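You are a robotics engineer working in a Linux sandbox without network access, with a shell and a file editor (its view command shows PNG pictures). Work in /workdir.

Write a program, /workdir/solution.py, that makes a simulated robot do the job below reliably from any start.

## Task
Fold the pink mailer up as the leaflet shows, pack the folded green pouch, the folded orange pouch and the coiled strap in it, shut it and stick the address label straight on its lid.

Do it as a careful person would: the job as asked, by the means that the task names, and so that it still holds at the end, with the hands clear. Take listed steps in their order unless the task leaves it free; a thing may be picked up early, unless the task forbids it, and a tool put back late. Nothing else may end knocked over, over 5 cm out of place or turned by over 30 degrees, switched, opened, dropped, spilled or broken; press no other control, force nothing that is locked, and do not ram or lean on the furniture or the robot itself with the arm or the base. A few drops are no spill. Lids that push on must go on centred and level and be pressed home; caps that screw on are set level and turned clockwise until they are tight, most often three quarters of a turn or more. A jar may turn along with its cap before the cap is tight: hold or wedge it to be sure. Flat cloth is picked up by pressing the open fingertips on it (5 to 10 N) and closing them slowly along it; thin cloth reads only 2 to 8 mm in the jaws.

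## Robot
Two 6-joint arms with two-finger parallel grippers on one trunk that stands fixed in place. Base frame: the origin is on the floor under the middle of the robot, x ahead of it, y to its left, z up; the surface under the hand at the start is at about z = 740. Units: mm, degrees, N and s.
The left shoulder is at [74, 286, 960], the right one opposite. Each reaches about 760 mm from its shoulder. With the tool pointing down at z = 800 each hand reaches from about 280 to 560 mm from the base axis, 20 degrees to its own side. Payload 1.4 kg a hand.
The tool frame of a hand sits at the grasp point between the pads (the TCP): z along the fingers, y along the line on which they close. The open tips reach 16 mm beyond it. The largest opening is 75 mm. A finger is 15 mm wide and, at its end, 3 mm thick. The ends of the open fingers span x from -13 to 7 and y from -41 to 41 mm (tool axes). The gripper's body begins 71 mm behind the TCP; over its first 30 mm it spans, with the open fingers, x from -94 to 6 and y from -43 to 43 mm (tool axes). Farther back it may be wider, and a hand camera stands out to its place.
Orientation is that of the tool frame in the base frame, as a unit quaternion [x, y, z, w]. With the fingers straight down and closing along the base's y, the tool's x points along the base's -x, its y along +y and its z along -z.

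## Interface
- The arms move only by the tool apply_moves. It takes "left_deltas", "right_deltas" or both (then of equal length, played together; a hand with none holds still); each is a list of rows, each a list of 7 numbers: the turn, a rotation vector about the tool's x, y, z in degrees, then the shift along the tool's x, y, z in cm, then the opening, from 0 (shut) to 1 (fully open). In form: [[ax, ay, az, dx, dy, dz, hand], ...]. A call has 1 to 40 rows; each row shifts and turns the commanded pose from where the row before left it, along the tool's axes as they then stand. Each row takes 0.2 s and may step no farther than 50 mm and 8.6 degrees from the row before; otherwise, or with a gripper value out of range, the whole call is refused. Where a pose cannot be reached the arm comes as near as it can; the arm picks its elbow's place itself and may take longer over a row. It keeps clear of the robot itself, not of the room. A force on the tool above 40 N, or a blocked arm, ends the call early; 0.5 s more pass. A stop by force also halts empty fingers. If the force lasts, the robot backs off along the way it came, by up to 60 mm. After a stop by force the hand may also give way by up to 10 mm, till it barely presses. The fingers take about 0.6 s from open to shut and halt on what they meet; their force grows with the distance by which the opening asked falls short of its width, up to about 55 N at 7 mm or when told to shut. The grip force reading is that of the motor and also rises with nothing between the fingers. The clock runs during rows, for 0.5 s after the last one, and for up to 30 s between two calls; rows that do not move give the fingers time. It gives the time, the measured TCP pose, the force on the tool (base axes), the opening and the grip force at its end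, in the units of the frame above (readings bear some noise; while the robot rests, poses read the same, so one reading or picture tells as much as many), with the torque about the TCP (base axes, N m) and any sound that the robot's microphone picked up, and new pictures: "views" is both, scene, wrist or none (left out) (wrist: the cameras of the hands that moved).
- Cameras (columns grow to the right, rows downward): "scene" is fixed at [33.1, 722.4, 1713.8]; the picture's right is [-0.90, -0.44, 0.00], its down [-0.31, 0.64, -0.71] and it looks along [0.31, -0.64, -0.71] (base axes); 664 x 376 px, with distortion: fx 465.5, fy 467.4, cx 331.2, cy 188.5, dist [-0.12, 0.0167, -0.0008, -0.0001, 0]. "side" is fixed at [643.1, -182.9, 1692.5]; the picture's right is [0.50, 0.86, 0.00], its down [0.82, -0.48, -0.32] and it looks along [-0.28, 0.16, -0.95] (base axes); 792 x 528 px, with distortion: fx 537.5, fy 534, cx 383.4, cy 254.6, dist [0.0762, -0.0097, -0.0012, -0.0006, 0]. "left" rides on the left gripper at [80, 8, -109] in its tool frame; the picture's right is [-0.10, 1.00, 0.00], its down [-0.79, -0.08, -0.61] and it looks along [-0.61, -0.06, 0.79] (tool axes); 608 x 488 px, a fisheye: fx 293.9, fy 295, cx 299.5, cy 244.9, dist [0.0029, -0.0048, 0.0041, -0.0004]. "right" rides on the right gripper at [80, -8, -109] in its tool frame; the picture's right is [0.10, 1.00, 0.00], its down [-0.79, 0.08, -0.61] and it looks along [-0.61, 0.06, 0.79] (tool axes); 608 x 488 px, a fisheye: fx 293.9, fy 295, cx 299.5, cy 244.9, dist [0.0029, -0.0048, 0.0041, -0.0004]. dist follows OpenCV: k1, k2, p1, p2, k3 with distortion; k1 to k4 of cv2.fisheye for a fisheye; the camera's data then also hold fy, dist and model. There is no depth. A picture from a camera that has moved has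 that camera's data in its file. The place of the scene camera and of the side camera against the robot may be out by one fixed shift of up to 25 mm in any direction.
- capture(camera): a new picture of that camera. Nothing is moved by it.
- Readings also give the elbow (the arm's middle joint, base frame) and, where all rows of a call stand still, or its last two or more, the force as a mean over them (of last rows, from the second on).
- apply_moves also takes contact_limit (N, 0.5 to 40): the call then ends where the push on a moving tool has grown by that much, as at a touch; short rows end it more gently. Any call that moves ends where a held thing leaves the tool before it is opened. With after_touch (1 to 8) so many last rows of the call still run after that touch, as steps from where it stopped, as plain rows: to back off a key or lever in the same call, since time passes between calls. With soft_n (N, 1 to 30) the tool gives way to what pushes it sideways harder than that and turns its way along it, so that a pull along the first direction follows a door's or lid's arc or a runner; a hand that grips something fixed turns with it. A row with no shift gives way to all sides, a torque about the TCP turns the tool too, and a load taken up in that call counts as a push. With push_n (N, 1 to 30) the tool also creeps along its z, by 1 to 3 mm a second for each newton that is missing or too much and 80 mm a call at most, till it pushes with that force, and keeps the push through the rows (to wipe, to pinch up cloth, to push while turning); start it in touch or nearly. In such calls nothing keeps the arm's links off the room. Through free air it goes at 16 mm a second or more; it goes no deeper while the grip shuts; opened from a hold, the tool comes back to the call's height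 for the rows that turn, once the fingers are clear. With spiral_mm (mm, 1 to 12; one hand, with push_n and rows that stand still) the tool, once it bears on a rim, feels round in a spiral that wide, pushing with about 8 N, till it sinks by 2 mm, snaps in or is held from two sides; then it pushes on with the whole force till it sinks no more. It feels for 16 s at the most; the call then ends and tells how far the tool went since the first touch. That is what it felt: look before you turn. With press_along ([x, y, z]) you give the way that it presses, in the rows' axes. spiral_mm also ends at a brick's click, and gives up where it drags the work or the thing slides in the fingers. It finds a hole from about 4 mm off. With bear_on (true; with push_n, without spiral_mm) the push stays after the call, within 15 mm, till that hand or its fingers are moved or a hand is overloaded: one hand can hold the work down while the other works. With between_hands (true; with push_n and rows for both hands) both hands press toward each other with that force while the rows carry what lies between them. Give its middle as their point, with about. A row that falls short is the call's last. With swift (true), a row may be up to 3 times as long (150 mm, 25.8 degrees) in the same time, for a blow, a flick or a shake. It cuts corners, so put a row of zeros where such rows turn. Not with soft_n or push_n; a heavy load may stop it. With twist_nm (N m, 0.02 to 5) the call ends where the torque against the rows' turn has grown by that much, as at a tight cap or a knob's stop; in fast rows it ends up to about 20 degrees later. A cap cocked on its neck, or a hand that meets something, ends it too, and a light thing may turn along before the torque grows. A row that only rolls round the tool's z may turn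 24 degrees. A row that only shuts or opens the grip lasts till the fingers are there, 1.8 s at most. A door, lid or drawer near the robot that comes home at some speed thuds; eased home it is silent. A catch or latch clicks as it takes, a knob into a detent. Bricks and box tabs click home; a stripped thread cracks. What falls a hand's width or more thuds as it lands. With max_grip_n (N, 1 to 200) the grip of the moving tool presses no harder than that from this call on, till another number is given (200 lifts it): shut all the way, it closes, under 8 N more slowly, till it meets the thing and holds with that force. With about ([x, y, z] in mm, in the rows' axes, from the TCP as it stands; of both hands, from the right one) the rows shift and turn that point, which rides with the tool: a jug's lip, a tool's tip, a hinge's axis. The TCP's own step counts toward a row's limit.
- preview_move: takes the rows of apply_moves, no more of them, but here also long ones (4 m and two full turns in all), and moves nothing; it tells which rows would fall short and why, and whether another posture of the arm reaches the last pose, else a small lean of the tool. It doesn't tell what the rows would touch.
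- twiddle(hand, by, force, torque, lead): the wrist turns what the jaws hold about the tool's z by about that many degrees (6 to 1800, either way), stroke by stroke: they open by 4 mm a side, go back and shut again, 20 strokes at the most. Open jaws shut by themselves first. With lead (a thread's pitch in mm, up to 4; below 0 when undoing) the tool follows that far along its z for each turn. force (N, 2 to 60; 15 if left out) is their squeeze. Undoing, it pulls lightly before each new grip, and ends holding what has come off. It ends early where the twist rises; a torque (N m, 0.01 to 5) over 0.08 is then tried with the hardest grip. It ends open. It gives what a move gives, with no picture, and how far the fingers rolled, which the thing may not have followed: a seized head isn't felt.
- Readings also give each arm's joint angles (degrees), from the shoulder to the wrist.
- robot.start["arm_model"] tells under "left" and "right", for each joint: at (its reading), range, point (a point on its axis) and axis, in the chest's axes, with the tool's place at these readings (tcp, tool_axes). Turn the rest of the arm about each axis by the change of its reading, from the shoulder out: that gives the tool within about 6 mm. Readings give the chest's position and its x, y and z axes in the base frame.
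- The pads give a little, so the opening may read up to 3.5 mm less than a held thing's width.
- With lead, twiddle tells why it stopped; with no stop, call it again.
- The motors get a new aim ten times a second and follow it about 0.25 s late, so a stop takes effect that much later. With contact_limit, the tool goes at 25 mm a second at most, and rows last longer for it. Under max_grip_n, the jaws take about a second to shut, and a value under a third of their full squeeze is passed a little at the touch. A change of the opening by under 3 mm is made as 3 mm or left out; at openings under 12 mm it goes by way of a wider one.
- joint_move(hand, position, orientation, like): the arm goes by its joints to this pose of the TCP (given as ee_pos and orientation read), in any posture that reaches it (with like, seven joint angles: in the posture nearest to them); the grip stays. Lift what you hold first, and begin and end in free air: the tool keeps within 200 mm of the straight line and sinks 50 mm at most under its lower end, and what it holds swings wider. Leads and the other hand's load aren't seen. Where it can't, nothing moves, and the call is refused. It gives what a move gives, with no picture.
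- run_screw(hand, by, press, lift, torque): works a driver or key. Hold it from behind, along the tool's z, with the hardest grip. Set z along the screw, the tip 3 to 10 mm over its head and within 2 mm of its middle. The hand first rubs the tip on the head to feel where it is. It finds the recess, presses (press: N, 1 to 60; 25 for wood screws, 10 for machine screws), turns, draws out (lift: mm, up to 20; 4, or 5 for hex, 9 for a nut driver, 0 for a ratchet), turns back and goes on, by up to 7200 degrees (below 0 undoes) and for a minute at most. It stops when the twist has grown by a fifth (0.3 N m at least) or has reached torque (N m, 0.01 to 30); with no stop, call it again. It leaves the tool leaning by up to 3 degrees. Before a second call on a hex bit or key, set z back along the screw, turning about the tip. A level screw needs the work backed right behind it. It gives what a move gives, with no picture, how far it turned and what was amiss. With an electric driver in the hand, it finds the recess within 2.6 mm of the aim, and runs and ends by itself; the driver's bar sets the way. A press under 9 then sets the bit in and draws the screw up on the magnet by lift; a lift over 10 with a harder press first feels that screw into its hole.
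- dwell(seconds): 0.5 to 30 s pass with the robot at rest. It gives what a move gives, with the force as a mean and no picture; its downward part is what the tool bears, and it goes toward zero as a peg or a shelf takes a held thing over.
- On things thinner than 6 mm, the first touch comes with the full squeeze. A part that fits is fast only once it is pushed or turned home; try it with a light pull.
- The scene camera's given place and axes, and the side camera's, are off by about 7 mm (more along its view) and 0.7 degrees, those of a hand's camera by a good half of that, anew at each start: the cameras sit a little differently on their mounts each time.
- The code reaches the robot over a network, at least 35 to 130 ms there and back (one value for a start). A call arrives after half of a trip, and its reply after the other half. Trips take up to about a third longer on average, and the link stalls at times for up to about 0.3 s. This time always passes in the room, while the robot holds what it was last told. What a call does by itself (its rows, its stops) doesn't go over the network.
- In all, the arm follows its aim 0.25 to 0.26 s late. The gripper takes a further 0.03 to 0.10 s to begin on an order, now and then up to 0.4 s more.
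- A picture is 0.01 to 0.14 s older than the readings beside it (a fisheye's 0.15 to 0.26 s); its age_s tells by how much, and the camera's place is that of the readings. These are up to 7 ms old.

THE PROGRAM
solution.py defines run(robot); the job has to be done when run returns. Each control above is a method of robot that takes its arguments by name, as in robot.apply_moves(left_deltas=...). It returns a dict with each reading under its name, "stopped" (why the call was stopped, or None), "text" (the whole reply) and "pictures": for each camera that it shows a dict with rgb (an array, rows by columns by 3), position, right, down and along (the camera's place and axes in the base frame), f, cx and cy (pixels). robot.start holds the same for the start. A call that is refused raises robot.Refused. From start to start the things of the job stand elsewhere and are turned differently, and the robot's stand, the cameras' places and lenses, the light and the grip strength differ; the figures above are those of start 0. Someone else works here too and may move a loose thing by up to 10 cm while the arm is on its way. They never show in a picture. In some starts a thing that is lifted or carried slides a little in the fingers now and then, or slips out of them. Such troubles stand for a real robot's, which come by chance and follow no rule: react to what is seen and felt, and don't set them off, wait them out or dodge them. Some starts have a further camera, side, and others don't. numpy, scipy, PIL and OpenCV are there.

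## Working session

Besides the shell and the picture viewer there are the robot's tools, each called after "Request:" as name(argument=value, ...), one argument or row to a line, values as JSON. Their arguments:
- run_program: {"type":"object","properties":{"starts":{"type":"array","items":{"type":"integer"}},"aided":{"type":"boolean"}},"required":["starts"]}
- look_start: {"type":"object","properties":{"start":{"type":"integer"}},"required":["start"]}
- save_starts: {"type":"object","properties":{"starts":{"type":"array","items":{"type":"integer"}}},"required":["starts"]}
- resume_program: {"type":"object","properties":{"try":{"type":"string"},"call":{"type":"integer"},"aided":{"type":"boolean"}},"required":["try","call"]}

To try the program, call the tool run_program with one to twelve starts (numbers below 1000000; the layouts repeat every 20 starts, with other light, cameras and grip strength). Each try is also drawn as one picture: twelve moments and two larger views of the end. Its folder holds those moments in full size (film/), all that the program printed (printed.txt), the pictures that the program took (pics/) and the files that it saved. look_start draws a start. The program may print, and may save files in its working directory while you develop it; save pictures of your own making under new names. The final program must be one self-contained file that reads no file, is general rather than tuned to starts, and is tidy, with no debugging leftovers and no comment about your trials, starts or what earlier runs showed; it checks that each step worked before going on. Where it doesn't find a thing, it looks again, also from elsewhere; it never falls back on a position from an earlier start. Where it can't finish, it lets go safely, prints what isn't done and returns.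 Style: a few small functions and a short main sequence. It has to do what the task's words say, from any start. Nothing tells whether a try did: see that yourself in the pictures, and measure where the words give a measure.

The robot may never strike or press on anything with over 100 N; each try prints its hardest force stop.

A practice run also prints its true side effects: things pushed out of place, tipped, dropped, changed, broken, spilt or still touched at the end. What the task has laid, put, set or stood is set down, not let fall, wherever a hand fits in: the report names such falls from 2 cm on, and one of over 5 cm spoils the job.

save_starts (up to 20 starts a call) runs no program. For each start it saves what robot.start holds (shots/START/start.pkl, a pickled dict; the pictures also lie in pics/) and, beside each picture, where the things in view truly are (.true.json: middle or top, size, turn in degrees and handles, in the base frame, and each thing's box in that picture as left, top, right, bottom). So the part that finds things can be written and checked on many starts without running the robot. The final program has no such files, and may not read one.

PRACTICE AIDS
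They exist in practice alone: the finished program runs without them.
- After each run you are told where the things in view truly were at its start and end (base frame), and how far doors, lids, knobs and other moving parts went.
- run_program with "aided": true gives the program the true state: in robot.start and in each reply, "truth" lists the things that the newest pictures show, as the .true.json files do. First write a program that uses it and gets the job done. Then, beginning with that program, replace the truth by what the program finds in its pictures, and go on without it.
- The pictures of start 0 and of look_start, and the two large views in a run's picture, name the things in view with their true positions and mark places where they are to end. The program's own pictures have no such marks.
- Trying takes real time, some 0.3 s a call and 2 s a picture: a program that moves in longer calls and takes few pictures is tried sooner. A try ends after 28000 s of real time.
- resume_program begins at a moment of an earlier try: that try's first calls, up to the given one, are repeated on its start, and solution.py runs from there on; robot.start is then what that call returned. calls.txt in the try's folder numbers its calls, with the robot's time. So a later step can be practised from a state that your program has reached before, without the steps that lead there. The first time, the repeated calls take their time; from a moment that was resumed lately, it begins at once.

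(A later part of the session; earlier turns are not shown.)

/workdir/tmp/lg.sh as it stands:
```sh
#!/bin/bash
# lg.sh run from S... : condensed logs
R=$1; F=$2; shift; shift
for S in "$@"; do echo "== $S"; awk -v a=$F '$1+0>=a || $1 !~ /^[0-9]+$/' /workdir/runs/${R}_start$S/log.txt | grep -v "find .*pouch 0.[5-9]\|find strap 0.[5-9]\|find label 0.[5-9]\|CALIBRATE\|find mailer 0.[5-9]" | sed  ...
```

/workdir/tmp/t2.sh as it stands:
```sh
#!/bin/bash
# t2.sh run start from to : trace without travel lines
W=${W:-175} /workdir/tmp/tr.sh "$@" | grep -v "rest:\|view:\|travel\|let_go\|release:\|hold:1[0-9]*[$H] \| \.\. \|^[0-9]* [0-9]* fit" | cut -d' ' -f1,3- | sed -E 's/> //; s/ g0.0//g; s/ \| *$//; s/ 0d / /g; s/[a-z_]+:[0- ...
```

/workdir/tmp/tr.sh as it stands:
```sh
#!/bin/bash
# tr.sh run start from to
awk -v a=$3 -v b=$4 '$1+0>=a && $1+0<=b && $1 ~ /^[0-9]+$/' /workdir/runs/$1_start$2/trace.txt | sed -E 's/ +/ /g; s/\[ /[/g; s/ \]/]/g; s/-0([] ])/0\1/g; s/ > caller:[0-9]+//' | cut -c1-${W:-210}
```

```bash
cd /workdir; cat src/f_close.py; sed -n 1,140p src/devtail.py
```

```text
# ---------------------------------------------------------------- the lid

def lid_frame(lid):
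    return hinge(np.r_[0, LID_HINGE], X, lid)


def lid_point(lid, radius, off=0):
    """(v, z) of a point on the lid, this far from its hinge and off its outer face."""
    return LID_HINGE + radius * polar(lid + 90) + off * polar(lid)


def tuck_point(lid, tuck, radius, off):
    return lid_point(lid, LID_LENGTH) + radius * polar(lid + tuck + 90) + off * polar(lid + tuck)


def fold_wing(job, s):
    """Fold a wing far over; a second time lower and harder, since the tuck is folded by then."""
    def at(angle, off=5, force=0, radius=39):
        c, n = polar(angle)
        radial, onward = np.array([c, -n, 0]), np.array([-n, -c, 0])
        point = np.r_[85, LID_HINGE] + (54 - 12 * again) * Z + (radius - 3 * again) * radial - off * onward
        along = slant(np.interp(angle, (0, 150), (52, 56)) + 11 * again, np.interp(angle, (-20, 0, 70, 160), (0, 8, 45, 85)))
        return job.way(s, place(lid_frame(job.angles["lid"] + c * min(force, 2.8) * 4), point), along, force=force * onward)

    again = "wing caught" in job.done
    grab(job, -s)
    job.travel(s, at(90, 90, radius=60))
    job.go(s, at(0, 26, radius=95), at(0, 24))
    job.push(s, [at(a, 5, min(np.interp(a, (120, 160), (2.8, 3.3 + 0.7 * again)), a / 8)) for a in range(0, 161, 10)], 70)
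    job.wait(2.5, s)
    job.push(s, [at(a) for a in (135, 110, 85, 65)] + [at(60, 30, radius=80)], 90, 1.2)
    job.angles["wing", s] = 91
    job.done.add(("wing", s))
    ungrab(job, -s)
    job.rest(-s)
    job.look(s, {("wing", s): (0, 110), "lid": (-25, 25)})


def crease_tuck(job):
    """Pinch the tuck and turn it about its crease."""
    def at(tuck, lid, gap=0, moment=0, back=0):
        frame = lid_frame(job.angles["lid"] + lid) @ hinge(np.array([0, 56.6, 171.9]), X, tuck)
        way = job.way(RIGHT, place(frame, (58, 56.6, 203.9 + back)), frame[:3, :3] @ lean(20), OUT, gap, (0, moment / 0.11, 0))
        lever = (place(job.box @ frame, (58, 56.6, 171.9)) - place(way.pose, TIP)) / 1000
        return way._replace(load=way.load + np.r_[0, 0, 0, job.box[:3, 0] * moment + np.cross(lever, way.load[:3])])
    grab(job, LEFT)
    job.travel(RIGHT, job.way(RIGHT, (150, -20, 250), lean(20, 35), OUT, 60))
    job.go(RIGHT, at(45, -15, 60, back=75), at(25, -3, 60, back=45), at(20, 0, 60))
    job.go(RIGHT, *[at(20, 0)] * 5, max_grip_n=15)
    if job.gap(RIGHT) > 0.8:
        job.push(RIGHT, [at(tuck, lid, moment=0.19) for tuck, lid in ((40, -3), (65, -8), (88, -16), (108, -26))], 100, 1, 30)
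        job.wait(2)
        job.push(RIGHT, [at(85, -10, moment=0.08), at(65, -3), at(65, -3, 40), at(65, -3, 40, back=45)], 100, 1, 30)
    else:
        job.go(RIGHT, at(20, 0, 60), at(25, -3, 60, back=45), at(45, -15, 60, back=75))
    job.go(RIGHT, job.way(RIGHT, (140, -50, 230), lean(25, 35), OUT), max_grip_n=200)
    ungrab(job, LEFT)
    job.rest(LEFT)
    job.look(RIGHT, {"tuck": (0, 110), "lid": (-25, 25)})


def nose(job, lid, tuck, force, forward, off=2.5, radius=12, u=10, inward=18, gap=30, tilt=0):
    """The fingertip nearer the robot on the tuck's outer face."""
    R = rot(X, forward)
    return job.way(RIGHT, (u, *tuck_point(lid, tuck, radius, off)), R @ lean(inward), R @ OUT, gap,
                   -force * np.r_[0, polar(tilt)[::-1]], -Y)


def felt_tuck(job, radius):
    """The tuck's angle, from how near to the lid's hinge the fingertip on it has come."""
    angles = np.arange(60, 175)
    reach = [np.linalg.norm(tuck_point(0, a, radius, 3.5) - LID_HINGE) for a in angles]
    return angles[np.argmin(np.abs(reach - np.linalg.norm(job.tip(RIGHT)[1:] - LID_HINGE)))]


def bend_tuck(job):
    """Press the tuck far over, harder and harder, so that it springs back to square with the lid."""
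    def at(lid, tuck, force, off=3.5, radius=40):
        lid += lean_back
        return nose(job, lid, tuck, force, np.interp(lid + tuck, (60, 150), (25, 62)), off, radius, 35, 22, 0, max(90 - lid - tuck, -22))
    start, lean_back = job.angles["tuck"], job.angles["lid"] + 4
    grab(job, LEFT)
    job.travel(RIGHT, job.way(RIGHT, (140, -40, 235), lean(25, 35), OUT))
    job.go(RIGHT, at(-4, start, 0, 30, 50), at(-4, start, 0, 12))
    job.push(RIGHT, [at(np.interp(a, (58, 80, 100, 150), (-4, 5, 3, -10)), a, min(4.6, (a - start) * 0.09))
                     for a in np.linspace(start, 150, 11)])
    for force in np.arange(5.5, 12):
        job.push(RIGHT, [at(-10, 152, force)] * 4)
        if felt_tuck(job, 40) > 146:
            break
    if felt_tuck(job, 40) > 128:
        job.done.add("tuck")
    job.wait(1.5)
    job.push(RIGHT, [at(-6, 130, 1), at(-4, 105, 0), at(-4, 85, 0), at(-4, 80, 0, 20)], 70)
    job.go(RIGHT, job.way(RIGHT, (140, -40, 215), lean(25, 35), OUT))
    ungrab(job, LEFT)
    job.rest(LEFT)
    job.look(RIGHT, {"tuck": (30, 120), "lid": (-25, 25)})


def tip_lid(job):
    """Press on the tuck, farther out if need be, till the upright lid starts to come forward."""
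    lid, tuck = job.angles["lid"], job.angles["tuck"]
    job.travel(RIGHT, job.way(RIGHT, (130, -10, 215), lean(20, 22), OUT, 30))
    for radius in (13.5, 20, 26):
        job.go(RIGHT, nose(job, lid, tuck, 0, 22, 18, radius))
        job.go(RIGHT, nose(job, lid, tuck, 0, 22, radius=radius), *[
            nose(job, angle, tuck + bend, force, forward, radius=radius, tilt=tilt) for angle, bend, force, forward, tilt in (
                (lid + 3, 4, 5, 21, 14), (max(10, lid + 8), 10, 5, 17, 10), (max(20, lid + 10), 8, 4.3, 11, 3))], speed=30)
        if (place(job.arms[RIGHT].true_pose(), TIP) - place(job.arms[RIGHT].goal.pose, TIP)) @ (X + Z) < 3:
            return
        job.go(RIGHT, nose(job, lid + 6, tuck, 0, 20, 8, radius), speed=30)
    raise Trouble("the lid does not come forward")


def lower_lid(job):
    """Lower the lid with one finger on it and one on the tuck, steer the tuck inside, and press the lid home."""
    rest, tuck = job.angles["lid"], job.angles["tuck"]

    def wedge(lid, tuck, on_lid, on_tuck, force, off=2.5):
        a, b = lid_point(lid, LID_LENGTH - on_lid, off), tuck_point(lid, tuck, on_tuck, off)
        R = rot(X, np.degrees(np.arctan2(*(a - b)[::-1])))
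        return job.way(RIGHT, (10, *(a + b) / 2), R @ lean(18), R @ OUT, np.linalg.norm(a - b),
                       (0, 0, -force * np.clip((lid - rest) / 40, 0, 1)))

    def top(lid, force, forward=-5, off=2.5):
        return job.way(RIGHT, (10, *lid_point(lid, LID_LENGTH - 30, off)), rot(X, forward) @ lean(18), OUT, 50, (0, 0, -force), Y)

    def follow(speed, *ways):
        job.go(RIGHT, *ways, speed=speed)
        if job.lag(RIGHT) > 18:
            job.done = job.done - {("wing", s) for s in job.arms} | {"wing caught"}
            raise Trouble("the lid is caught")

    if rest < 25:
        tip_lid(job)
        follow(40, nose(job, max(30, rest + 12), tuck + 5, 3.2, 5), wedge(42, tuck + 3, 20, 20, 2.4), wedge(50, tuck + 3, 20, 20, 2))
        expected = job.box
        job.angles.update(lid=42, tuck=105)
        with contextlib.suppress(Trouble):
            job.look(LEFT, {"lid": (20, 70), "tuck": (80, 130)})
        if apart(expected, job.box)[0] < 14:
            job.box = expected
    else:
        way = wedge(min(rest, 70), tuck, 34, 30, 0, 6)
        job.travel(RIGHT, withdrawn(way, 60))
        job.go(RIGHT, way, speed=60)
    if rest < 62:
        follow(30, wedge(50, tuck, 34, 34, 1, 4), wedge(50, tuck, 36, 36, 1.5))
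        follow(30, wedge(52, 105, 36, 36, 1.8), wedge(54, 118, 36, 36, 1.8))
        follow(30, wedge(62, 118, 35, 33, 2.2), wedge(69, 114, 35, 29, 2.2))
    follow(20, wedge(72, 112, 35, 28, 3.2), wedge(77, 106, 33, 21, 3.4))
    force = 3.2 * np.clip((85 - rest) / 40, 0, 1)
    follow(20, top(77, force, 20), top(78, force, 0))
    follow(20, top(84, 3.5), top(90, 4))
    job.go(RIGHT, top(90, 14), speed=30)
    job.wait(3)
    job.go(RIGHT, top(90, 0), top(90, 0, off=75))
    job.angles.update(lid=90, tuck=90)
    job.look(RIGHT, {"lid": (0, 92), "tuck": (30, 120)})


def shut_lid(job):
    """Fold the wings and the tuck in, as far as they need it, and lower the lid."""
    if job.angles["lid"] < 25:
        for s in (LEFT, RIGHT):
            until(job, "fold a wing", lambda: ("wing", s) in job.done and job.angles["wing", s] > 70, fold_wing, s)
        until(job, "move the tray up", lambda: job.box[0, 3] > 402, drag, flat(422, job.box[1, 3], -90))
        until(job, "crease the tuck", lambda: job.angles["tuck"] > 35, crease_tuck)
        until(job, "fold the tuck", lambda: "tuck" in job.done and job.angles["tuck"] > 64, bend_tuck)
    lower_lid(job)


def close_mailer(job):
    until(job, "shut the lid", lambda: job.angles["lid"] > 85, shut_lid, tries=4)
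    job.angles.update({"lid": 90, "tuck": 90, ("wing", RIGHT): 90, ("wing", LEFT): 90})
    job.fixed.update(CREASES)


# ---------------------------------------------------------------- the label

LABEL_PLACE = flat(19, 0, 0, 0)
LID_TOP = 63.0
Pinch = namedtuple("Pinch", "camera pitch turn")


def label_way(job, frame, pinch, v, z, gap=0):
    """The left hand at the near end of a label, one finger over it and one under."""
    R = rot(X, -pinch.pitch) @ rot(Z, pinch.turn)
    return job.way(LEFT, (0, v, z), R @ Y, R @ (pinch.camera * X), gap, frame=frame)


def press_way(job, u, v, z, force=0, box=None):
    return job.way(RIGHT, (u, v, z), lean(35, -5), OUT, force=(0, 0, -force), frame=box)


def plan_label(job):
    """A pinch that reaches the label on its feeder, and a pose of the mailer in which it reaches the lid."""
    left, right = job.arms[LEFT], job.arms[RIGHT]
    pinches = [Pinch(*p) for p in block((1, -1), (32, 37, 42), (0, 10, -10, 20, -20))]
    pinches = [p for p in pinches if all(left.reaches(label_way(job, job.things["label"], p, v, z), 4) for v, z in ((-29, 75), (-50, 100)))]
    moves = block((0, 20, 40, 60, 80), (0, -8, -16, -24, -32, -40, 8, 16))

    def cost(option):
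        pinch, (ahead, turn) = option
        return (pinch.pitch - 32) / 4 + abs(pinch.turn) / 4 + ahead / 30 + abs(turn) / 8 + (ahead > 0 or turn != 0)

    for pinch, (ahead, turn) in sorted(itertools.product(pinches, moves), key=cost):
        box = job.box @ flat(0, ahead + abs(turn) * 1.2, turn, 0)
        if (job.table.intrusion([(-110, 130, -60, 80)], box) == 0 and right.reaches(press_way(job, 25, 35, LID_TOP, box=box), 6)
                and all(left.reaches(label_way(job, box @ LABEL_PLACE, pinch, v, z), 7) for v, z in ((-15, 115), (-27, 68), (-50, 72)))):
            return pinch, box
    raise Trouble("the label cannot be brought to the lid")


def push_mailer(job):
    """Push the shut mailer by its front wall with both hands, to where the label can be laid on it."""
    box = plan_label(job)[1]

    def both(*steps):
        return {s: [job.way(s, (78, v, z), lean(24, 18), OUT, frame=frame) for v, z, frame in steps] for s in job.arms}

    job.move(both((-78, 105, job.box), (-76, 28, job.box)))
    job.move(both(*[(-60, 28, blend(job.box, box, t)) for t in np.linspace(0, 1, 4)], (-57, 28, box)), 50, 15)
    job.box = box
    job.move(both((-76, 30, box), (-78, 105, box)))
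    job.rest(LEFT)
    job.look(RIGHT)


def see_label(job):
    """Measure the label on its feeder from close above."""
    for _ in range(3):
        label = job.things["label"]
        toward = (job.arms[LEFT].points[0] - label[:3, 3]) * (1, 1, 0)
        ways = (job.way(LEFT, (back, 0, 165), lean(leaning), OUT, 75, frame=flat(*label[:2, 3], np.degrees(np.arctan2(toward[1], toward[0])) + 180 + turn))
                for turn in (0, -35, -70) for leaning, back in ((10, 10), (25, 55), (40, 100)))
        way = next((way for way in ways if job.arms[LEFT].reaches(way, 6)), None)
        if way:
            job.travel(LEFT, way, max_grip_n=200)
            score, job.things["label"] = find_exactly("label", [job.view(LEFT)], label, 130)
            if score > 0.4 and apart(label, job.things["label"])[0] < 40:
                return
        if not way or score < 0.4:
            locate(job, "label")
    raise Trouble("the label is not seen clearly")


def take_label(job, pinch):
    """Pinch the end that hangs over the feeder and peel the label off."""
    def at(v, z, gap=0):
        return label_way(job, job.things["label"], pinch, v, z, gap)
    job.travel(LEFT, at(-45, 140, 24))
    job.go(LEFT, at(-52, 82, 24))
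    job.go(LEFT, at(-45, 76, 24), at(-29, 75, 24), speed=40)
    job.go(LEFT, *[at(-29, 75)] * 5, max_grip_n=30)
    job.go(LEFT, at(-31, 90), at(-35, 115), speed=20)
    job.go(LEFT, at(-35, 150), speed=40)


def above_label(job, u):
    return job.way(RIGHT, (u, 60, 160), lean(0, 20), gap=75)


def label_in_hand(job, pinch):
    """How the label hangs in the fingers over the lid, seen by the other hand, against how it should."""
    job.go(RIGHT, above_label(job, 19))
    frame = job.box @ LABEL_PLACE @ pose(rot(X, -pinch.pitch - 4), (0, -15, 125)) @ flat(0, 29, 0, -LOOKS["label"].height)
    score, seen = find("label", [job.view(RIGHT)], frame, 24, 1, np.arange(-30, 31, 1), 1)
    job.go(RIGHT, above_label(job, 170))
    if score < 0.3:
        raise Trouble("the label is not in the fingers")
    return inv(frame) @ seen


def stick_label(job):
    """Lay the label on the lid far end first, hold it there while the fingers let go, and press it on."""
    see_label(job)
    pinch, _ = plan_label(job)
    take_label(job, pinch)
    frame = job.box @ LABEL_PLACE

    def at(v, z, gap=0):
        return label_way(job, frame, pinch, v, z, gap)

    job.travel(RIGHT, above_label(job, 170))
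    job.travel(LEFT, at(-15, 150))
    job.go(LEFT, at(-15, 125))
    slip = label_in_hand(job, pinch)
    frame = frame @ inv(flat(slip[0, 3], np.clip(slip[1, 3], -6, 6), yaw_of(slip), 0))
    job.travel(RIGHT, press_way(job, 130, 40, 110))
    job.go(LEFT, at(-15, 108), speed=60)
    job.go(LEFT, at(-15, 101 + (pinch.pitch - 32)), at(-21, 88), at(-26, 76), at(-27, 68), speed=20)
    job.done.add("label laid")
    job.go(RIGHT, press_way(job, 25, 25, 90), press_way(job, 25, 25, 70))
    job.go(RIGHT, press_way(job, 25, 25, 61), press_way(job, 25, 25, 61, 8), speed=30)
    job.go(LEFT, at(-26, 70, 8), at(-25, 72, 12), at(-25, 72, 12), at(-52, 72, 12), speed=20)
    job.go(LEFT, at(-45, 125, 12))
    job.rest(LEFT)
    for u, v in ((0, 30), (38, 30), (19, 0), (0, -30), (38, -30)):
        job.go(RIGHT, raised(job.arms[RIGHT].goal, 0), raised(job.arms[RIGHT].goal, 12), press_way(job, u, v, 72),
               press_way(job, u, v, 62), press_way(job, u, v, 61, 7), speed=45)
    release(job, RIGHT, 70)
    job.look(RIGHT)


def label_is_on(job):
    """Whether the label is seen lying straight on the lid."""
    if "label laid" not in job.done:
        return False
    job.travel(RIGHT, job.way(RIGHT, (50, 0, 140), lean(15), OUT, 75))
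    plane = job.box @ LABEL_PLACE @ pose(p=(0, 0, LID_TOP - LOOKS["label"].height))
    score, seen = find("label", [job.view(RIGHT)], plane, 30, 1.5, np.arange(-30, 31, 1.5), 1)
    job.rest(RIGHT)
    if score < 0.3 or abs(yaw_of(inv(plane) @ seen)) > 10:
        raise Trouble("the label does not lie straight on the lid")
    return True


def label_mailer(job):
    """Stick the address label on the lid."""
    until(job, "bring the mailer within reach", lambda: apart(plan_label(job)[1], job.box)[0] < 1, push_mailer)
    until(job, "stick the label on", lambda: label_is_on(job), stick_label)


def pack(job):
    """Pack the green pouch, the orange pouch and the strap."""
    for name in ITEMS:
        until(job, f"pack the {name}", lambda: name in job.done, pack_item, name, tries=4)


STAGES = (survey, make_room, fold_walls, fold_sides, pack, close_mailer, label_mailer)


def run(robot):
    cv2.setNumThreads(1)
    job, left = Job(robot), list(STAGES)
    try:
        while left:
            left[0](job)
            left.pop(0)
        print("The mailer is folded, packed, shut and labelled.")
    except Trouble as trouble:
        print(f"Stopped: {trouble}. Not done: {', '.join(stage.__name__.replace('_', ' ') for stage in left)}.")
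        try:
            job.let_go()
        except Trouble as further:
            print(f"The hands could not be drawn back fully: {further}.")
import functools, glob, os, pickle, sys, time, traceback, types

np.set_printoptions(precision=1, suppress=True, linewidth=250)
LOG, TRACE = open("log.txt", "w", buffering=1), open("trace.txt", "w", buffering=1)
D = types.SimpleNamespace(calls=0, truth={}, fresh={}, depth=0, job=None, stage=0, last={}, shown={})
FINE = True
TRUE_NAMES = {"green pouch": "folded green pouch", "orange pouch": "folded orange pouch", "strap": "coiled strap", "label": "address label", "mailer": "pink mailer"}


def log(*a):
    line = f"{D.calls:3d} {D.job.reading['time_s']:5.0f} " + " " * D.depth + " ".join(map(str, a))
    print(line, file=LOG); print(line, file=TRACE)


def tname(n):
    n = n.replace('pink mailer ', ''); s = 1 if n.startswith('right ') else -1 if n.startswith('left ') else 0
    if s:
        n = n.split(' ', 1)[1]
        return ({'outer wall': 'outer', 'wall top': 'top', 'inner wall': 'inner', 'lid wing': 'wing'}.get(n, n), s)
    return {'front wall': 'front', 'back wall': 'back', 'tuck flap': 'tuck'}.get(n, n)


def short(k):
    if isinstance(k, tuple):
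        return "RL"[k[1] < 0] + {'outer': 'out', 'inner': 'inn', 'front ear': 'fe', 'back ear': 'be'}.get(k[0], k[0])
    return k


def true_angles(T):
    return {tname(n): t['now'] for n, t in T.items() if 'now' in t and tname(n) in FLAT}


def true_frame(name):
    t = D.truth.get(TRUE_NAMES[name])
    return t and flat(*t['centre'][:2], t['yaw'])


def xyy(T):
    return f"({T[0,3]:.0f},{T[1,3]:.0f},{yaw_of(T):.0f})"


def state():
    job, A, fresh = D.job, true_angles(D.truth), true_angles(D.fresh)
    M = true_frame("mailer")
    text = xyy(job.box) + (" err" + xyy(inv(M) @ job.box) if M is not None else "")
    for k in CREASES:
        e, t = job.angles[k], fresh.get(k)
        now = (round(e / 3), None if t is None else round(t / 3))
        if (abs(e) > 1 or t and abs(t) > 1) and (D.shown.get(k) != now) and not (k in job.fixed and (t is None or abs(t - e) < 5)):
            text += f" {short(k)}={e:.0f}" + ("" if t is None or abs(t - e) < 3 else f"[{t:.0f}]")
        D.shown[k] = now
    return text


def wrap(owner, name):
    def deco(f):
        old = owner[name] if isinstance(owner, dict) else getattr(owner, name)
        new = functools.wraps(old)(lambda *a, **k: f(old, *a, **k))
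        owner.__setitem__(name, new) if isinstance(owner, dict) else setattr(owner, name, new)
    return deco


def caller():
    names = [f"{f.name}:{f.lineno}" for f in traceback.extract_stack() if f.name not in ("caller", "<lambda>", "_", "call", "play", "move", "go", "push", "step_log")]
    return ">".join(names[-2:]) if names[-1].split(":")[0] in ("travel", "wait", "hold", "release", "curl", "uncurl", "grab", "ungrab", "follow") else names[-1]


@wrap(Job, "call")
def _(old, job, control, **k):
    D.calls += 1
    try:
        r = old(job, control, **k)
    except Trouble:
        D.calls -= 1
        raise
    D.fresh = {t['name']: t for t in r.get('truth') or []}
    D.truth.update(D.fresh)
    extra = [l[:230] for l in r['text'].split('\n') if l and not l.startswith(('time_s', 'left_', 'right_', 'chest', 'left joints allow', 'right joints allow', 'stops so far'))]
    if extra and control == "apply_moves":
        log("..", caller(), extra)
    if control == "apply_moves" and job.box is not None:
        text = f"{D.calls:3d} {r['time_s']:5.0f}      > {caller()}"
        for s, arm in job.arms.items():
            if arm.name + "_deltas" in k:
                T, G = inv(job.box) @ arm.true_pose(), inv(job.box) @ arm.goal.pose
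                text += (f" | {arm.name[0]} {place(T, TIP).round()} e{(place(T, TIP) - place(G, TIP)).round()} {apart(T, G)[1]:.0f}d"
                         f" F{(job.box[:3, :3].T @ r[arm.name + '_ft_force']).round()} g{r[arm.name + '_finger_gap']}")
        now = {short(k): round(a, 1) if short(k)[1:] in ("top", "inn", "out") and FINE and ("roll" in caller() or "exper" in caller() or "seat" in caller() or "raise_" in caller()) else round(a) for k, a in true_angles(D.fresh).items()}
        m = D.fresh.get("pink mailer")
        if m:
            now["box"] = (round(m['centre'][0]), round(m['centre'][1]), round(m['yaw']), round(m['tilt']))
        text += " | " + " ".join(f"{k}={v}" for k, v in now.items() if D.last.get(k, 0) != v)
        D.last.update(now)
        print(text.replace(". ", " ").replace(".]", "]").replace("  ", " "), file=TRACE)
    return r


def keep(view, tag):
    job = D.job
    picture = {k: v for k, v in view.picture.items() if k != "rgb"}
    cv2.imwrite(f"v{D.calls:03d}_{tag}.jpg", view.picture["rgb"][..., ::-1], [cv2.IMWRITE_JPEG_QUALITY, 95, cv2.IMWRITE_JPEG_SAMPLING_FACTOR, cv2.IMWRITE_JPEG_SAMPLING_FACTOR_444])
    pickle.dump(dict(picture=picture, camera=view.camera, clear=np.packbits(view.clear), box=job.box, angles=job.angles, fixed=job.fixed,
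                     truth=D.truth, things=job.things, where=caller()), open(f"v{D.calls:03d}_{tag}.pkl", "wb"))


@wrap(Job, "view")
def _(old, job, s):
    view = old(job, s)
    keep(view, job.arms[s].name)
    return view


@wrap(Job, "look")
def _(old, job, *a, **k):
    old(job, *a, **k)
    log("look", state())


@wrap(Job, "let_go")
def _(old, job):
    for name, view in zip(("scene", "side"), job.fixed_views()):
        keep(view, name)
    old(job)


@wrap(globals(), "fit_outline")
def _(old, *a):
    out = old(*a)
    (log if out[4] < 0.7 or out[3] < 61 else lambda *a: print(*a, file=TRACE))("fit", out[3], round(out[4], 2), xyy(out[1]))
    return out


@wrap(globals(), "solve_errors")
def _(old, job, sightings):
    out = old(job, sightings)
    log("solve", out[-11:], state(), *[(arm.camera @ inv(arm.mount))[:3, 3] for arm in job.arms.values()])
    return out


@wrap(globals(), "find")
```

```bash
cd /workdir; W=170 bash tmp/lg.sh 091 0 27 29; W=190 bash tmp/lg.sh 091 200 37
```

```text
== 27
40 46 solve [0.3 0.7 1. 0.4 0.6 0.9 0.5 0.7 1.2 0.8 0.1]
60 69 find orange pouch 0.34 (450,-264,168) err(-20,-8,2)
67 76 find orange pouch 0.35 (450,-260,168) err(-19,-12,2)
69 76 find orange pouch 0.32 (446,-272,168) err(-18,1,2)
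75 82 find orange pouch 0.36 (446,-260,168) err(-15,-11,2)
85 95 END cpu 4 (366,84,-69) err(-13,-3,2)

== 29
43 47 solve [0.3 0.4 0.6 1.9 0.7 0.5 0.7 0.9 1. 0.4 0.7]
64 71 stations (335,-10,-90) (385,-10,-90)
64 71 SET_ASIDE orange pouch
71 82 picked orange pouch 0.75 (500,-102,98) err(-13,16,-1) (500,-102,98) (14, 10, 0, 75) 45.5
78 92 SET_ASIDE green pouch
84 101 picked green pouch 0.74 (398,-75,74) err(11,-14,177) (398,-75,-106) (14, 10, 0, 75) 45.5
90 108 SET_ASIDE strap
97 117 TROUBLE no grip on the strap is within reach
109 134 look (301,206,-95) err(9,-9,-1)
109 134 SET_ASIDE strap
109 134 TROUBLE no grip on the strap is within reach
115 138 look (301,206,-95) err(8,-9,-1)
115 138 SET_ASIDE strap
115 138 TROUBLE no grip on the strap is within reach
121 142 look (300,206,-95) err(8,-9,-1)
125 144 END cpu 11 (300,206,-95) err(8,-9,-1)

== 37
200 300 look (334,13,-83) err(-14,3,2) back=90 Rinn=12 Rbe=-15 Lbe=-25[-16]
200 300 SHOVE -> (393,13,-92) err(-15,2,1) back=76 Linn=7 Lfe=0 Lbe=-25
207 312 LIFT_FRONT -> (402,11,-95) err(-15,0,1) front=44 Rinn=10 Rbe=-16[-12] Linn=9 Lbe=-22
226 346 BEND_FRONT -> (404,12,-94) err(-15,1,2) front=94 Rfe=-50[-15] Lfe=-18 Lbe=-16
244 382 FOLD_EARS 1 -> (403,12,-95) err(-16,0,1) front=88 back=73 Rinn=11 Rfe=-12 Rbe=-11 Lfe=-14
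259 413 TROUBLE the front ear is stuck
271 427 look (409,18,-91) err(-15,1,2) Rfe=-2[7] Rbe=86[81] Lfe=-13
271 427 FOLD_EARS 1 -> (409,18,-91) err(-15,1,2)
280 442 TROUBLE the front ear is stuck
292 456 look (416,23,-86) err(-15,2,2) Rfe=-2[10] Lfe=-14
292 456 FOLD_EARS 1 -> (416,23,-86) err(-15,2,2) Lfe=-13
301 471 TROUBLE the front ear is stuck
313 485 look (425,32,-80) err(-16,3,2) Rinn=14[9] Rfe=-2[14] Rbe=86 Lfe=-14 Lbe=-11
317 487 END cpu 11 (425,32,-80) err(-16,3,2)
```

```bash
cd /workdir; sed -n 140,254p src/devtail.py; W=260 bash tmp/t2.sh 091 37 244 300; cat tmp/ov.py; cat tmp/dr.sh
```

```text
@wrap(globals(), "find")
def _(old, name, views, plane, radius, step, *a):
    score, T = old(name, views, plane, radius, step, *a)
    M = true_frame(name)
    D.found = f"{name} {score:.2f} {xyy(T)}" + ("" if M is None else " err" + xyy(inv(M) @ T))
    if radius > 10:
        (log if name in ("mailer", "label") or radius > 200 or score < 0.45 else lambda *a: print(*a, file=TRACE))("find", D.found)
    else:
        print("fine", D.found, file=TRACE)
    return score, T


@wrap(globals(), "choose_stations")
def _(old, job):
    old(job)
    log("stations", *map(xyy, job.stations))


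@wrap(globals(), "pick")
def _(old, *a):
    frame, grip = old(*a)
    log("picked", D.found, xyy(frame), tuple(grip), D.job.gap(RIGHT))
    return frame, grip


def save():
    robot, D.job.robot = D.job.robot, None
    D.job.reading = {k: v for k, v in D.job.reading.items() if k != "pictures"}
    pickle.dump((D.job, D.stage, D.truth), open(f"state{D.calls:03d}.pkl", "wb"))
    D.job.robot = robot


def step_log(old, job, *a, **k):
    if D.depth == 0:
        save()
    log(old.__name__.upper(), *[x for x in a if isinstance(x, (int, str))])
    D.depth += 1
    try:
        return old(job, *a, **k)
    except Trouble as trouble:
        log("TROUBLE", trouble)
        raise
    finally:
        D.depth -= 1


for _name in DEV_STEPS if "DEV_STEPS" in globals() else """calibrate set_aside slide_blank curl_side lift_back bend_back shove lift_front bend_front fold_ears prop_side roll_side seat_side
        pack_item fold_wing drag crease_tuck bend_tuck lower_lid push_mailer stick_label""".split():
    if _name in globals():
        wrap(globals(), _name)(step_log)


def staged(k, stage):
    @functools.wraps(stage)
    def go(job):
        D.stage = k
        save()
        if stage.__name__ == STOP:
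            raise Trouble("dev stop")
        stage(job)
    return go


_module = sys.modules["sol"] = types.ModuleType("sol")
_module.__dict__.update(globals())
for _class in (Job, Arm, View, Table, Way):
    _class.__module__ = "sol"
STAGES = tuple(staged(k, stage) for k, stage in enumerate(STAGES))
_run, _Job = run, Job


def run(robot):
    global Job, STAGES
    start = int(re.search(r"start(\d+)", os.getcwd()).group(1))
    if "arm_model" in robot.start and robot.start["time_s"] < 0.05:
        pickle.dump(robot.start, open("start.pkl", "wb"))
        D.job = _Job(robot)
        D.truth.update({t['name']: t for t in robot.start.get('truth') or []})
    else:
        for name in sorted(glob.glob(f"/workdir/runs/*_start{start}/log.txt"))[::-1] if not RESUME else ():
            calls = [int(w[0]) for w in map(str.split, open(name)) if len(w) > 2 and w[0].isdigit() and w[1].isdigit() and abs(int(w[1]) - robot.start["time_s"]) < 2]
            files = [name[:-7] + f"state{c:03d}.pkl" for c in set(calls)]
            files = [f for f in files if os.path.exists(f) and np.allclose(pickle.load(open(f, "rb"))[0].reading["right_ee_pos"], robot.start["right_ee_pos"], atol=0.6)]
            if files:
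                break
        if RESUME:
            name = f"/workdir/runs/{RESUME[0]:03d}_start{start}/log.txt"
            files = [f for f in sorted(glob.glob(name[:-7] + "state*.pkl")) if int(f[-7:-4]) <= RESUME[1]][-1:]
        D.calls = RESUME[1] if RESUME else int(files[0][-7:-4])
        D.job, D.stage, D.truth = pickle.load(open(files[0], "rb"))
        first = pickle.load(open(name[:-7] + "start.pkl", "rb"))
        pickle.dump(first, open("start.pkl", "wb"))
        robot.start["pictures"] = first["pictures"]
        D.job.robot, STAGES = robot, STAGES[D.stage:]
        if RESUME:
            job = D.job
            job.reading = robot.start
            job.call("dwell", seconds=0.5)
            for s, arm in job.arms.items():
                job.take_bearings(arm)
                arm.gap = min(75, job.gap(s))
                arm.goal = Way(arm.true_pose(), arm.gap, NO_LOAD)
        if "experiment" in globals():
            STAGES = (experiment,)
    Job = lambda robot: D.job
    t0 = time.process_time()
    try:
        _run(robot)
    except SystemExit:
        pass
    except Exception:
        log(traceback.format_exc())
        print("CRASH", traceback.format_exc()[-300:])
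    save()
    log("END cpu", round(time.process_time() - t0), state() if D.job.box is not None else "")
244 look (404,12,-94) err(-15,1,2) front=94 Rfe=-50[-15] Lfe=-18 Lbe=-16
244 FOLD_EARS 1
246 look (403,12,-95) err(-16,0,1) front=88 back=73 Rinn=11 Rfe=-12 Rbe=-11 Lfe=-14
248 hold:1283 | l [-39 -11 19] e[-1 5 4] F[-1 -2 1]
249 hold:1284 | l [-43 -21 -1] e[-5 -5 -4] 1d F[0 1 21]
251 fold_ear:1556 | r [132 90 10] e[0 2 0] 1d F[1 -1 2] | Rbe=-11 back=74
252 fold_ear:1558 | r [110 29 25] e[-3 -3 -3] 1d F[1 2 1] | Rbe=71 back=82
253 fold_ear:1558 | r [59 42 29] e[-3 2 3] 1d F[2 -2 0] | Rbe=145 back=71
254 wait:769 | r [59 42 29] e[-3 2 4] 1d F[1 -1 1]
255 fold_ear:1562 | r [141 38 87] e[-1 -2 -4] F[0 0 -1] | Rbe=81
257 fold_ear:1556 | r [129 -92 16] e[-1 -2 -1] F[0 0 1]
258 fold_ear:1558 | r [119 -42 15] e[1 -14 -6] 3d F[2 -4 1] | Rfe=25 front=95
259 fold_ear:1558 | r [87 -53 14] e[25 -18 -7] 7d F[14 -2 9] | Rfe=24 front=96 Lout=1 back=72 box=(407, 3, -93, 0)
259 TROUBLE the front ear is stuck
271 look (409,18,-91) err(-15,1,2) Rfe=-2[7] Rbe=86[81] Lfe=-13
271 FOLD_EARS 1
273 look (409,18,-91) err(-15,1,2)
275 hold:1283 | l [-37 -15 17] e[1 1 2] 1d F[0 0 2]
276 hold:1284 | l [-42 -21 -1] e[-4 -5 -4] 1d F[0 -1 20]
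278 fold_ear:1556 | r [132 -90 17] e[1 0 1] F[1 0 1]
279 fold_ear:1558 | r [120 -40 18] e[3 -12 -4] 2d F[2 -5 0] | Rfe=29 front=95
280 fold_ear:1558 | r [89 -48 18] e[27 -13 -3] 7d F[14 0 10] | Rfe=27 Lout=0 box=(415, 8, -88, 0)
280 TROUBLE the front ear is stuck
292 look (416,23,-86) err(-15,2,2) Rfe=-2[10] Lfe=-14
292 FOLD_EARS 1
294 look (416,23,-86) err(-15,2,2) Lfe=-13
296 hold:1283 | l [-36 -14 17] e[2 2 3] F[-1 -1 1]
297 hold:1284 | l [-42 -21 -1] e[-4 -5 -4] 1d F[0 1 22]
299 fold_ear:1556 | r [132 -90 17] e[1 0 1] F[0 0 2]
300 fold_ear:1558 | r [118 -40 18] e[1 -12 -4] 2d F[2 -6 1] | Rfe=31 front=94
# ov.py run start call... : overlay of the refitted outline with true angles
exec(open('/workdir/tmp/env.py').read())
def tname(n):
    n = n.replace('pink mailer ', ''); s = 1 if n.startswith('right ') else -1 if n.startswith('left ') else 0
    if s:
        n = n.split(' ', 1)[1]
        return ({'outer wall': 'outer', 'wall top': 'top', 'inner wall': 'inner', 'lid wing': 'wing'}.get(n, n), s)
    return {'front wall': 'front', 'back wall': 'back', 'tuck flap': 'tuck'}.get(n, n)
def tang(d): return {**FLAT,**{tname(n):t['now'] for n,t in d['truth'].items() if 'now' in t and tname(n) in FLAT}}
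if __name__=='__main__':
    run,S=sys.argv[1:3]; ims=[]
    for c in sys.argv[3:]:
        f=glob.glob(f'runs/{run}_start{S}/v{int(c):03d}_*.jpg')[0]; v,d=loadview(f); A=tang(d)
        box,_=search_mailer(v,d['box'],A,{},((8,2),(3,1)))
        cam,box,A2,n,share=fit_outline(v,box,A,[],(1.0,.25),20.,(10,6,4,3))
        print(c,n,round(share,2),xyy(box)); ims.append(overlay(v,box,A2,cam))
    cv2.imwrite('tmp/o.png',np.vstack([np.hstack(ims[i:i+2]) for i in range(0,len(ims),2)]))
#!/bin/bash
# dr.sh S... : dry runs, two at a time, condensed
cd /workdir; (cd src; cat a_base.py b_vision.py c_job.py d_place.py e_fold.py f_close.py > main.py)
echo "$@" | tr ' ' '\n' | xargs -P2 -I{} sh -c "timeout 500 python tmp/dry.py {} $OPT > tmp/dry_{}.txt 2>&1"
for S in "$@"; do echo "== $S"; grep -v '^== ' tmp/dry_$S.txt | grep -Ev '^    [^ ]+ n=[0-9]+ [lr]:bar=(2[0-9]|[34][0-9]),[0-9]+$' | cut -c1-150 | head -${N:-30}; done
```

```bash
cd /workdir; ls runs/091_start37/ | head -80 | tr '\n' ' '; grep -h "fold_ear:1558" runs/091_start*/trace.txt | sed -E 's/ +/ /g' | awk 'NR%4==3 || NR%4==0' | head -0; for S in 24 25 26 30 33 34 36 38 39; do echo == $S; grep -h "fold_ear:155[68]" runs/091_start$S/trace.txt | sed -E 's/ +/ /g; s/ > fold_ear:15//' | awk '{ if ($3=="56") f=0; print}' | grep -E "\[-?[0-9]+ -[0-9]+ [0-9]+\] e" | cut -c1-130; done
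```

```text
calls.txt film film.png log.txt pics printed.txt solution.py start.pkl state000.pkl state004.pkl state060.pkl state074.pkl state090.pkl state104.pkl state142.pkl state152.pkl state162.pkl state182.pkl state200.pkl state207.pkl state226.pkl state244.pkl state271.pkl state292.pkl state317.pkl trace.txt v008_right.jpg v008_right.pkl v011_right.jpg v011_right.pkl v014_right.jpg v014_right.pkl v017_right.jpg v017_right.pkl v020_right.jpg v020_right.pkl v024_left.jpg v024_left.pkl v027_left.jpg v027_left.pkl v030_left.jpg v030_left.pkl v033_left.jpg v033_left.pkl v036_left.jpg v036_left.pkl v040_right.jpg v040_right.pkl v043_right.jpg v043_right.pkl v046_right.jpg v046_right.pkl v049_right.jpg v049_right.pkl v052_right.jpg v052_right.pkl v056_left.jpg v056_left.pkl v059_left.jpg v059_left.pkl v064_right.jpg v064_right.pkl v074_right.jpg v074_right.pkl v077_right.jpg v077_right.pkl v086_right.jpg v086_right.pkl v090_right.jpg v090_right.pkl v104_right.jpg v104_right.pkl v108_right.jpg v108_right.pkl v111_right.jpg v111_right.pkl v114_right.jpg v114_right.pkl v117_right.jpg v117_right.pkl == 24
289 45558 | r [119 -38 16] e[ 1 -11 -4] 2d F[ 2 -5 -1] g0.0 | Rfe=36 front=94 box=(408, 16, -94, 0)
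310 49556 | l [-122 -103 16] e[1 0 1] 0d F[1 0 2] g0.0 | 
311 49858 | l [-117 -30 24] e[ 1 -2 1] 0d F[ 1 -5 1] g0.0 | Lfe=56 front=90
312 50058 | l [-62 -41 19] e[-0 -6 -2] 2d F[-0 2 -0] g0.0 | Lfe=156 front=84
== 25
341 54556 | r [131 -88 18] e[0 2 2] 1d F[ 1 -1 2] g0.0 | 
342 54858 | r [118 -32 24] e[ 0 -3 2] 0d F[ 0 -3 0] g0.0 | Rfe=56 front=91
364 59056 | l [-134 -94 13] e[-4 -2 2] 1d F[-0 -0 1] g0.0 | 
365 59358 | l [-119 -34 29] e[-1 -2 3] 0d F[-2 -3 0] g0.0 | Lfe=49 front=90
366 59558 | l [-64 -42 28] e[-2 -3 3] 1d F[-0 2 1] g0.0 | Lfe=148 front=79
== 26
299 46958 | r [117 -33 20] e[-1 -6 -1] 1d F[ 1 -3 0] g0.0 | Rfe=50 front=93
321 51056 | l [-128 -95 18] e[-0 -1 -0] 0d F[-0 1 -0] g0.0 | 
322 51358 | l [-117 -28 23] e[ 1 -1 2] 1d F[-1 -3 0] g0.0 | Lfe=57 front=92
323 51658 | l [-63 -41 19] e[-1 -7 -1] 1d F[-1 4 -1] g0.0 | Lfe=150 front=78
== 30
303 47856 | r [128 -92 17] e[-1 2 0] 0d F[1 1 2] g0.0 | 
304 48058 | r [115 -31 20] e[-3 -3 -1] 0d F[ 1 -2 1] g0.0 | Rfe=55 front=92
325 52156 | l [-133 -96 14] e[-3 -4 1] 0d F[-1 -1 -0] g0.0 | 
326 52358 | l [-118 -35 24] e[-1 -4 -0] 1d F[ 0 -2 -0] g0.0 | Lfe=45 front=92
327 52658 | l [-62 -44 23] e[-0 -6 -0] 1d F[-1 0 0] g0.0 | Lfe=154 front=78
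== 33
299 46056 | r [131 -87 18] e[0 2 1] 0d F[1 1 2] g0.0 | 
300 46358 | r [117 -32 21] e[-1 -4 -1] 0d F[ 1 -3 1] g0.0 | Rfe=52 front=93
321 50356 | l [-132 -92 16] e[-1 -1 2] 0d F[0 1 3] g0.0 | 
322 50658 | l [-117 -35 24] e[ 1 -5 -0] 1d F[-0 -5 1] g0.0 | Lfe=49 front=92
323 50858 | l [-61 -43 20] e[ 1 -6 -3] 2d F[0 1 1] g0.0 | Lfe=156 front=80
== 34
325 55556 | r [132 -93 18] e[ 2 -3 2] 1d F[ 1 -0 0] g0.0 | 
326 55858 | r [121 -44 20] e[ 3 -16 -3] 3d F[ 3 -5 4] g0.0 | Rfe=26 front=95
346 58656 | r [131 -90 17] e[ 1 -0 0] 0d F[-0 1 1] g0.0 | 
347 58958 | r [120 -43 18] e[ 3 -15 -4] 3d F[ 2 -2 -1] g0.0 | Rfe=29 front=95
367 61856 | r [131 -89 18] e[0 1 1] 0d F[-0 1 0] g0.0 | 
368 62158 | r [120 -40 19] e[ 3 -12 -3] 3d F[ 2 -5 1] g0.0 | Rfe=34 front=94
400 67856 | l [-129 -94 16] e[-0 -1 1] 0d F[-1 0 2] g0.0 | 
401 68158 | l [-116 -29 24] e[ 1 -1 1] 0d F[-0 -2 2] g0.0 | Lfe=55 front=92
402 68358 | l [-62 -41 20] e[ 0 -6 -2] 2d F[-0 2 -0] g0.0 | Lfe=153 front=80
== 36
286 45556 | r [131 -92 17] e[ 0 -2 2] 0d F[-0 -0 1] g0.0 | 
287 45758 | r [121 -41 20] e[ 3 -12 -3] 3d F[ 0 -4 -0] g0.0 | Rfe=32 front=94 box=(404, -28, -92, 0)
307 48456 | r [132 -91 18] e[ 1 -0 2] 0d F[0 1 2] g0.0 | 
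308 48658 | r [115 -30 24] e[-2 -1 2] 0d F[ 1 -3 0] g0.0 | Rfe=56 front=92
340 54156 | l [-131 -95 15] e[-2 -2 -0] 0d F[ 0 -0 1] g0.0 | 
341 54458 | l [-115 -30 24] e[ 2 -2 1] 0d F[-1 -4 1] g0.0 | Lfe=57 front=92
342 54658 | l [-60 -41 21] e[ 2 -5 -1] 1d F[-0 2 -0] g0.0 | Lfe=153 front=81
== 38
277 44156 | r [133 -92 15] e[ 3 -1 -0] 0d F[ 1 -0 1] g0.0 | 
278 44458 | r [118 -30 24] e[ 0 -1 1] 0d F[ 0 -3 0] g0.0 | Rfe=54 front=92
299 48556 | l [-132 -96 11] e[-2 -4 -0] 1d F[-0 -0 1] g0.0 | 
300 48858 | l [-118 -36 25] e[-0 -5 -1] 1d F[-1 -4 1] g0.0 | Lfe=50 front=91
301 49058 | l [-61 -44 23] e[ 1 -6 -2] 2d F[-1 2 1] g0.0 | Lfe=158 front=78
== 39
314 48856 | r [128 -92 19] e[-1 1 1] 0d F[ 1 -1 1] g0.0 | 
315 49158 | r [117 -28 21] e[-1 -1 1] 0d F[ 1 -4 1] g0.0 | Rfe=55 front=91
348 54356 | l [-132 -93 12] e[-1 -2 -0] 0d F[-1 -1 0] g0.0 | 
349 54558 | l [-117 -35 25] e[ 1 -4 -1] 1d F[-1 -3 0] g0.0 | Lfe=51 front=90
350 54858 | l [-62 -43 21] e[-0 -6 -3] 2d F[-1 2 0] g0.0 | Lfe=153 front=78
```

```bash
cd /workdir; W=200 bash tmp/lg.sh 091 500 24;  W=200 bash tmp/lg.sh 091 540 25
```

```text
== 24
509 820 look (398,-9,-89) err(6,2,-0) Rinn=90[96] Lwing=91
509 820 FOLD_WING 1 -> (396,-4,-91) err(7,1,-4) Rwing=91[87]
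523 848 DRAG
532 860 fit 176 0.69 (409,0,-92)
532 860 look (409,0,-92) err(9,-3,-2)
532 860 CREASE_TUCK -> (406,4,-93) err(11,-0,-4) lid=4 tuck=50[54]
548 889 BEND_TUCK -> (400,9,-93) err(10,0,-3) tuck=59[68] Lwing=93
564 914 BEND_TUCK -> (395,13,-93) err(9,-1,-3) tuck=57[65]
580 940 BEND_TUCK -> (390,17,-94) err(9,0,-3)
602 967 look (390,17,-94) err(9,0,-3) Rinn=90[96] Lwing=95[90]
602 967 DRAG -> (414,14,-92) err(9,0,-3) Lwing=94[90]
612 979 BEND_TUCK -> (416,13,-93) err(9,1,-3) lid=1 tuck=81[89]
628 1004 LOWER_LID -> (410,13,-91) err(11,4,-0) lid=40[37] tuck=88[120] Rinn=90[96]
638 1022 .. lower_lid:1889>follow:1867 ['stopped in row 4 (right hand): the held thing left the tool']
641 1026 TROUBLE the lid is caught
650 1033 look (393,15,-93) err(9,-2,-1) lid=34 tuck=87
650 1033 LOWER_LID -> (388,15,-95) err(8,-2,-2) lid=49
664 1055 LOWER_LID
670 1063 .. lower_lid:1889>follow:1867 ['stopped in row 4 (right hand): the held thing left the tool']
679 1077 look (388,14,-94) err(7,-2,-2)
683 1078 END cpu 19 (388,14,-94) err(7,-2,-2)

== 25
546 923 look (408,-88,-95) err(15,-9,-4) Rwing=91[98]
546 923 CREASE_TUCK -> (412,-87,-95) err(18,-9,-3) lid=4 tuck=51 Lwing=92
562 955 BEND_TUCK -> (410,-85,-96) err(17,-10,-4) tuck=61 Rwing=92[98]
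585 991 BEND_TUCK -> (410,-83,-96) err(18,-9,-3) tuck=62
607 1026 BEND_TUCK -> (411,-81,-96) err(18,-9,-3) tuck=61 Lwing=95
635 1064 look (411,-81,-96) err(18,-9,-3) tuck=62[69] Lwing=99[92]
635 1064 BEND_TUCK -> (413,-81,-96) err(19,-9,-3)
657 1099 BEND_TUCK -> (415,-82,-95) err(19,-9,-3) tuck=61[69]
679 1134 BEND_TUCK -> (418,-81,-95) err(19,-10,-3) Rwing=92[98]
707 1173 look (418,-81,-95) err(18,-9,-3)
707 1173 BEND_TUCK -> (421,-81,-95) err(19,-10,-3)
729 1208 BEND_TUCK -> (424,-81,-95) err(19,-9,-3) tuck=62[69]
752 1244 BEND_TUCK -> (427,-82,-95) err(19,-10,-4) tuck=61[69]
780 1282 look (427,-82,-95) err(20,-10,-4) Lwing=102[92]
780 1282 BEND_TUCK -> (428,-82,-94) err(19,-10,-3)
802 1317 BEND_TUCK -> (430,-82,-94) err(20,-10,-4) tuck=57[67] Lwing=100[92]
818 1343 BEND_TUCK -> (432,-82,-95) err(20,-9,-4) lid=1 tuck=59[69]
840 1372 look (431,-83,-95) err(20,-9,-4) lid=1
844 1375 END cpu 24 (431,-83,-95) err(20,-9,-4)
```

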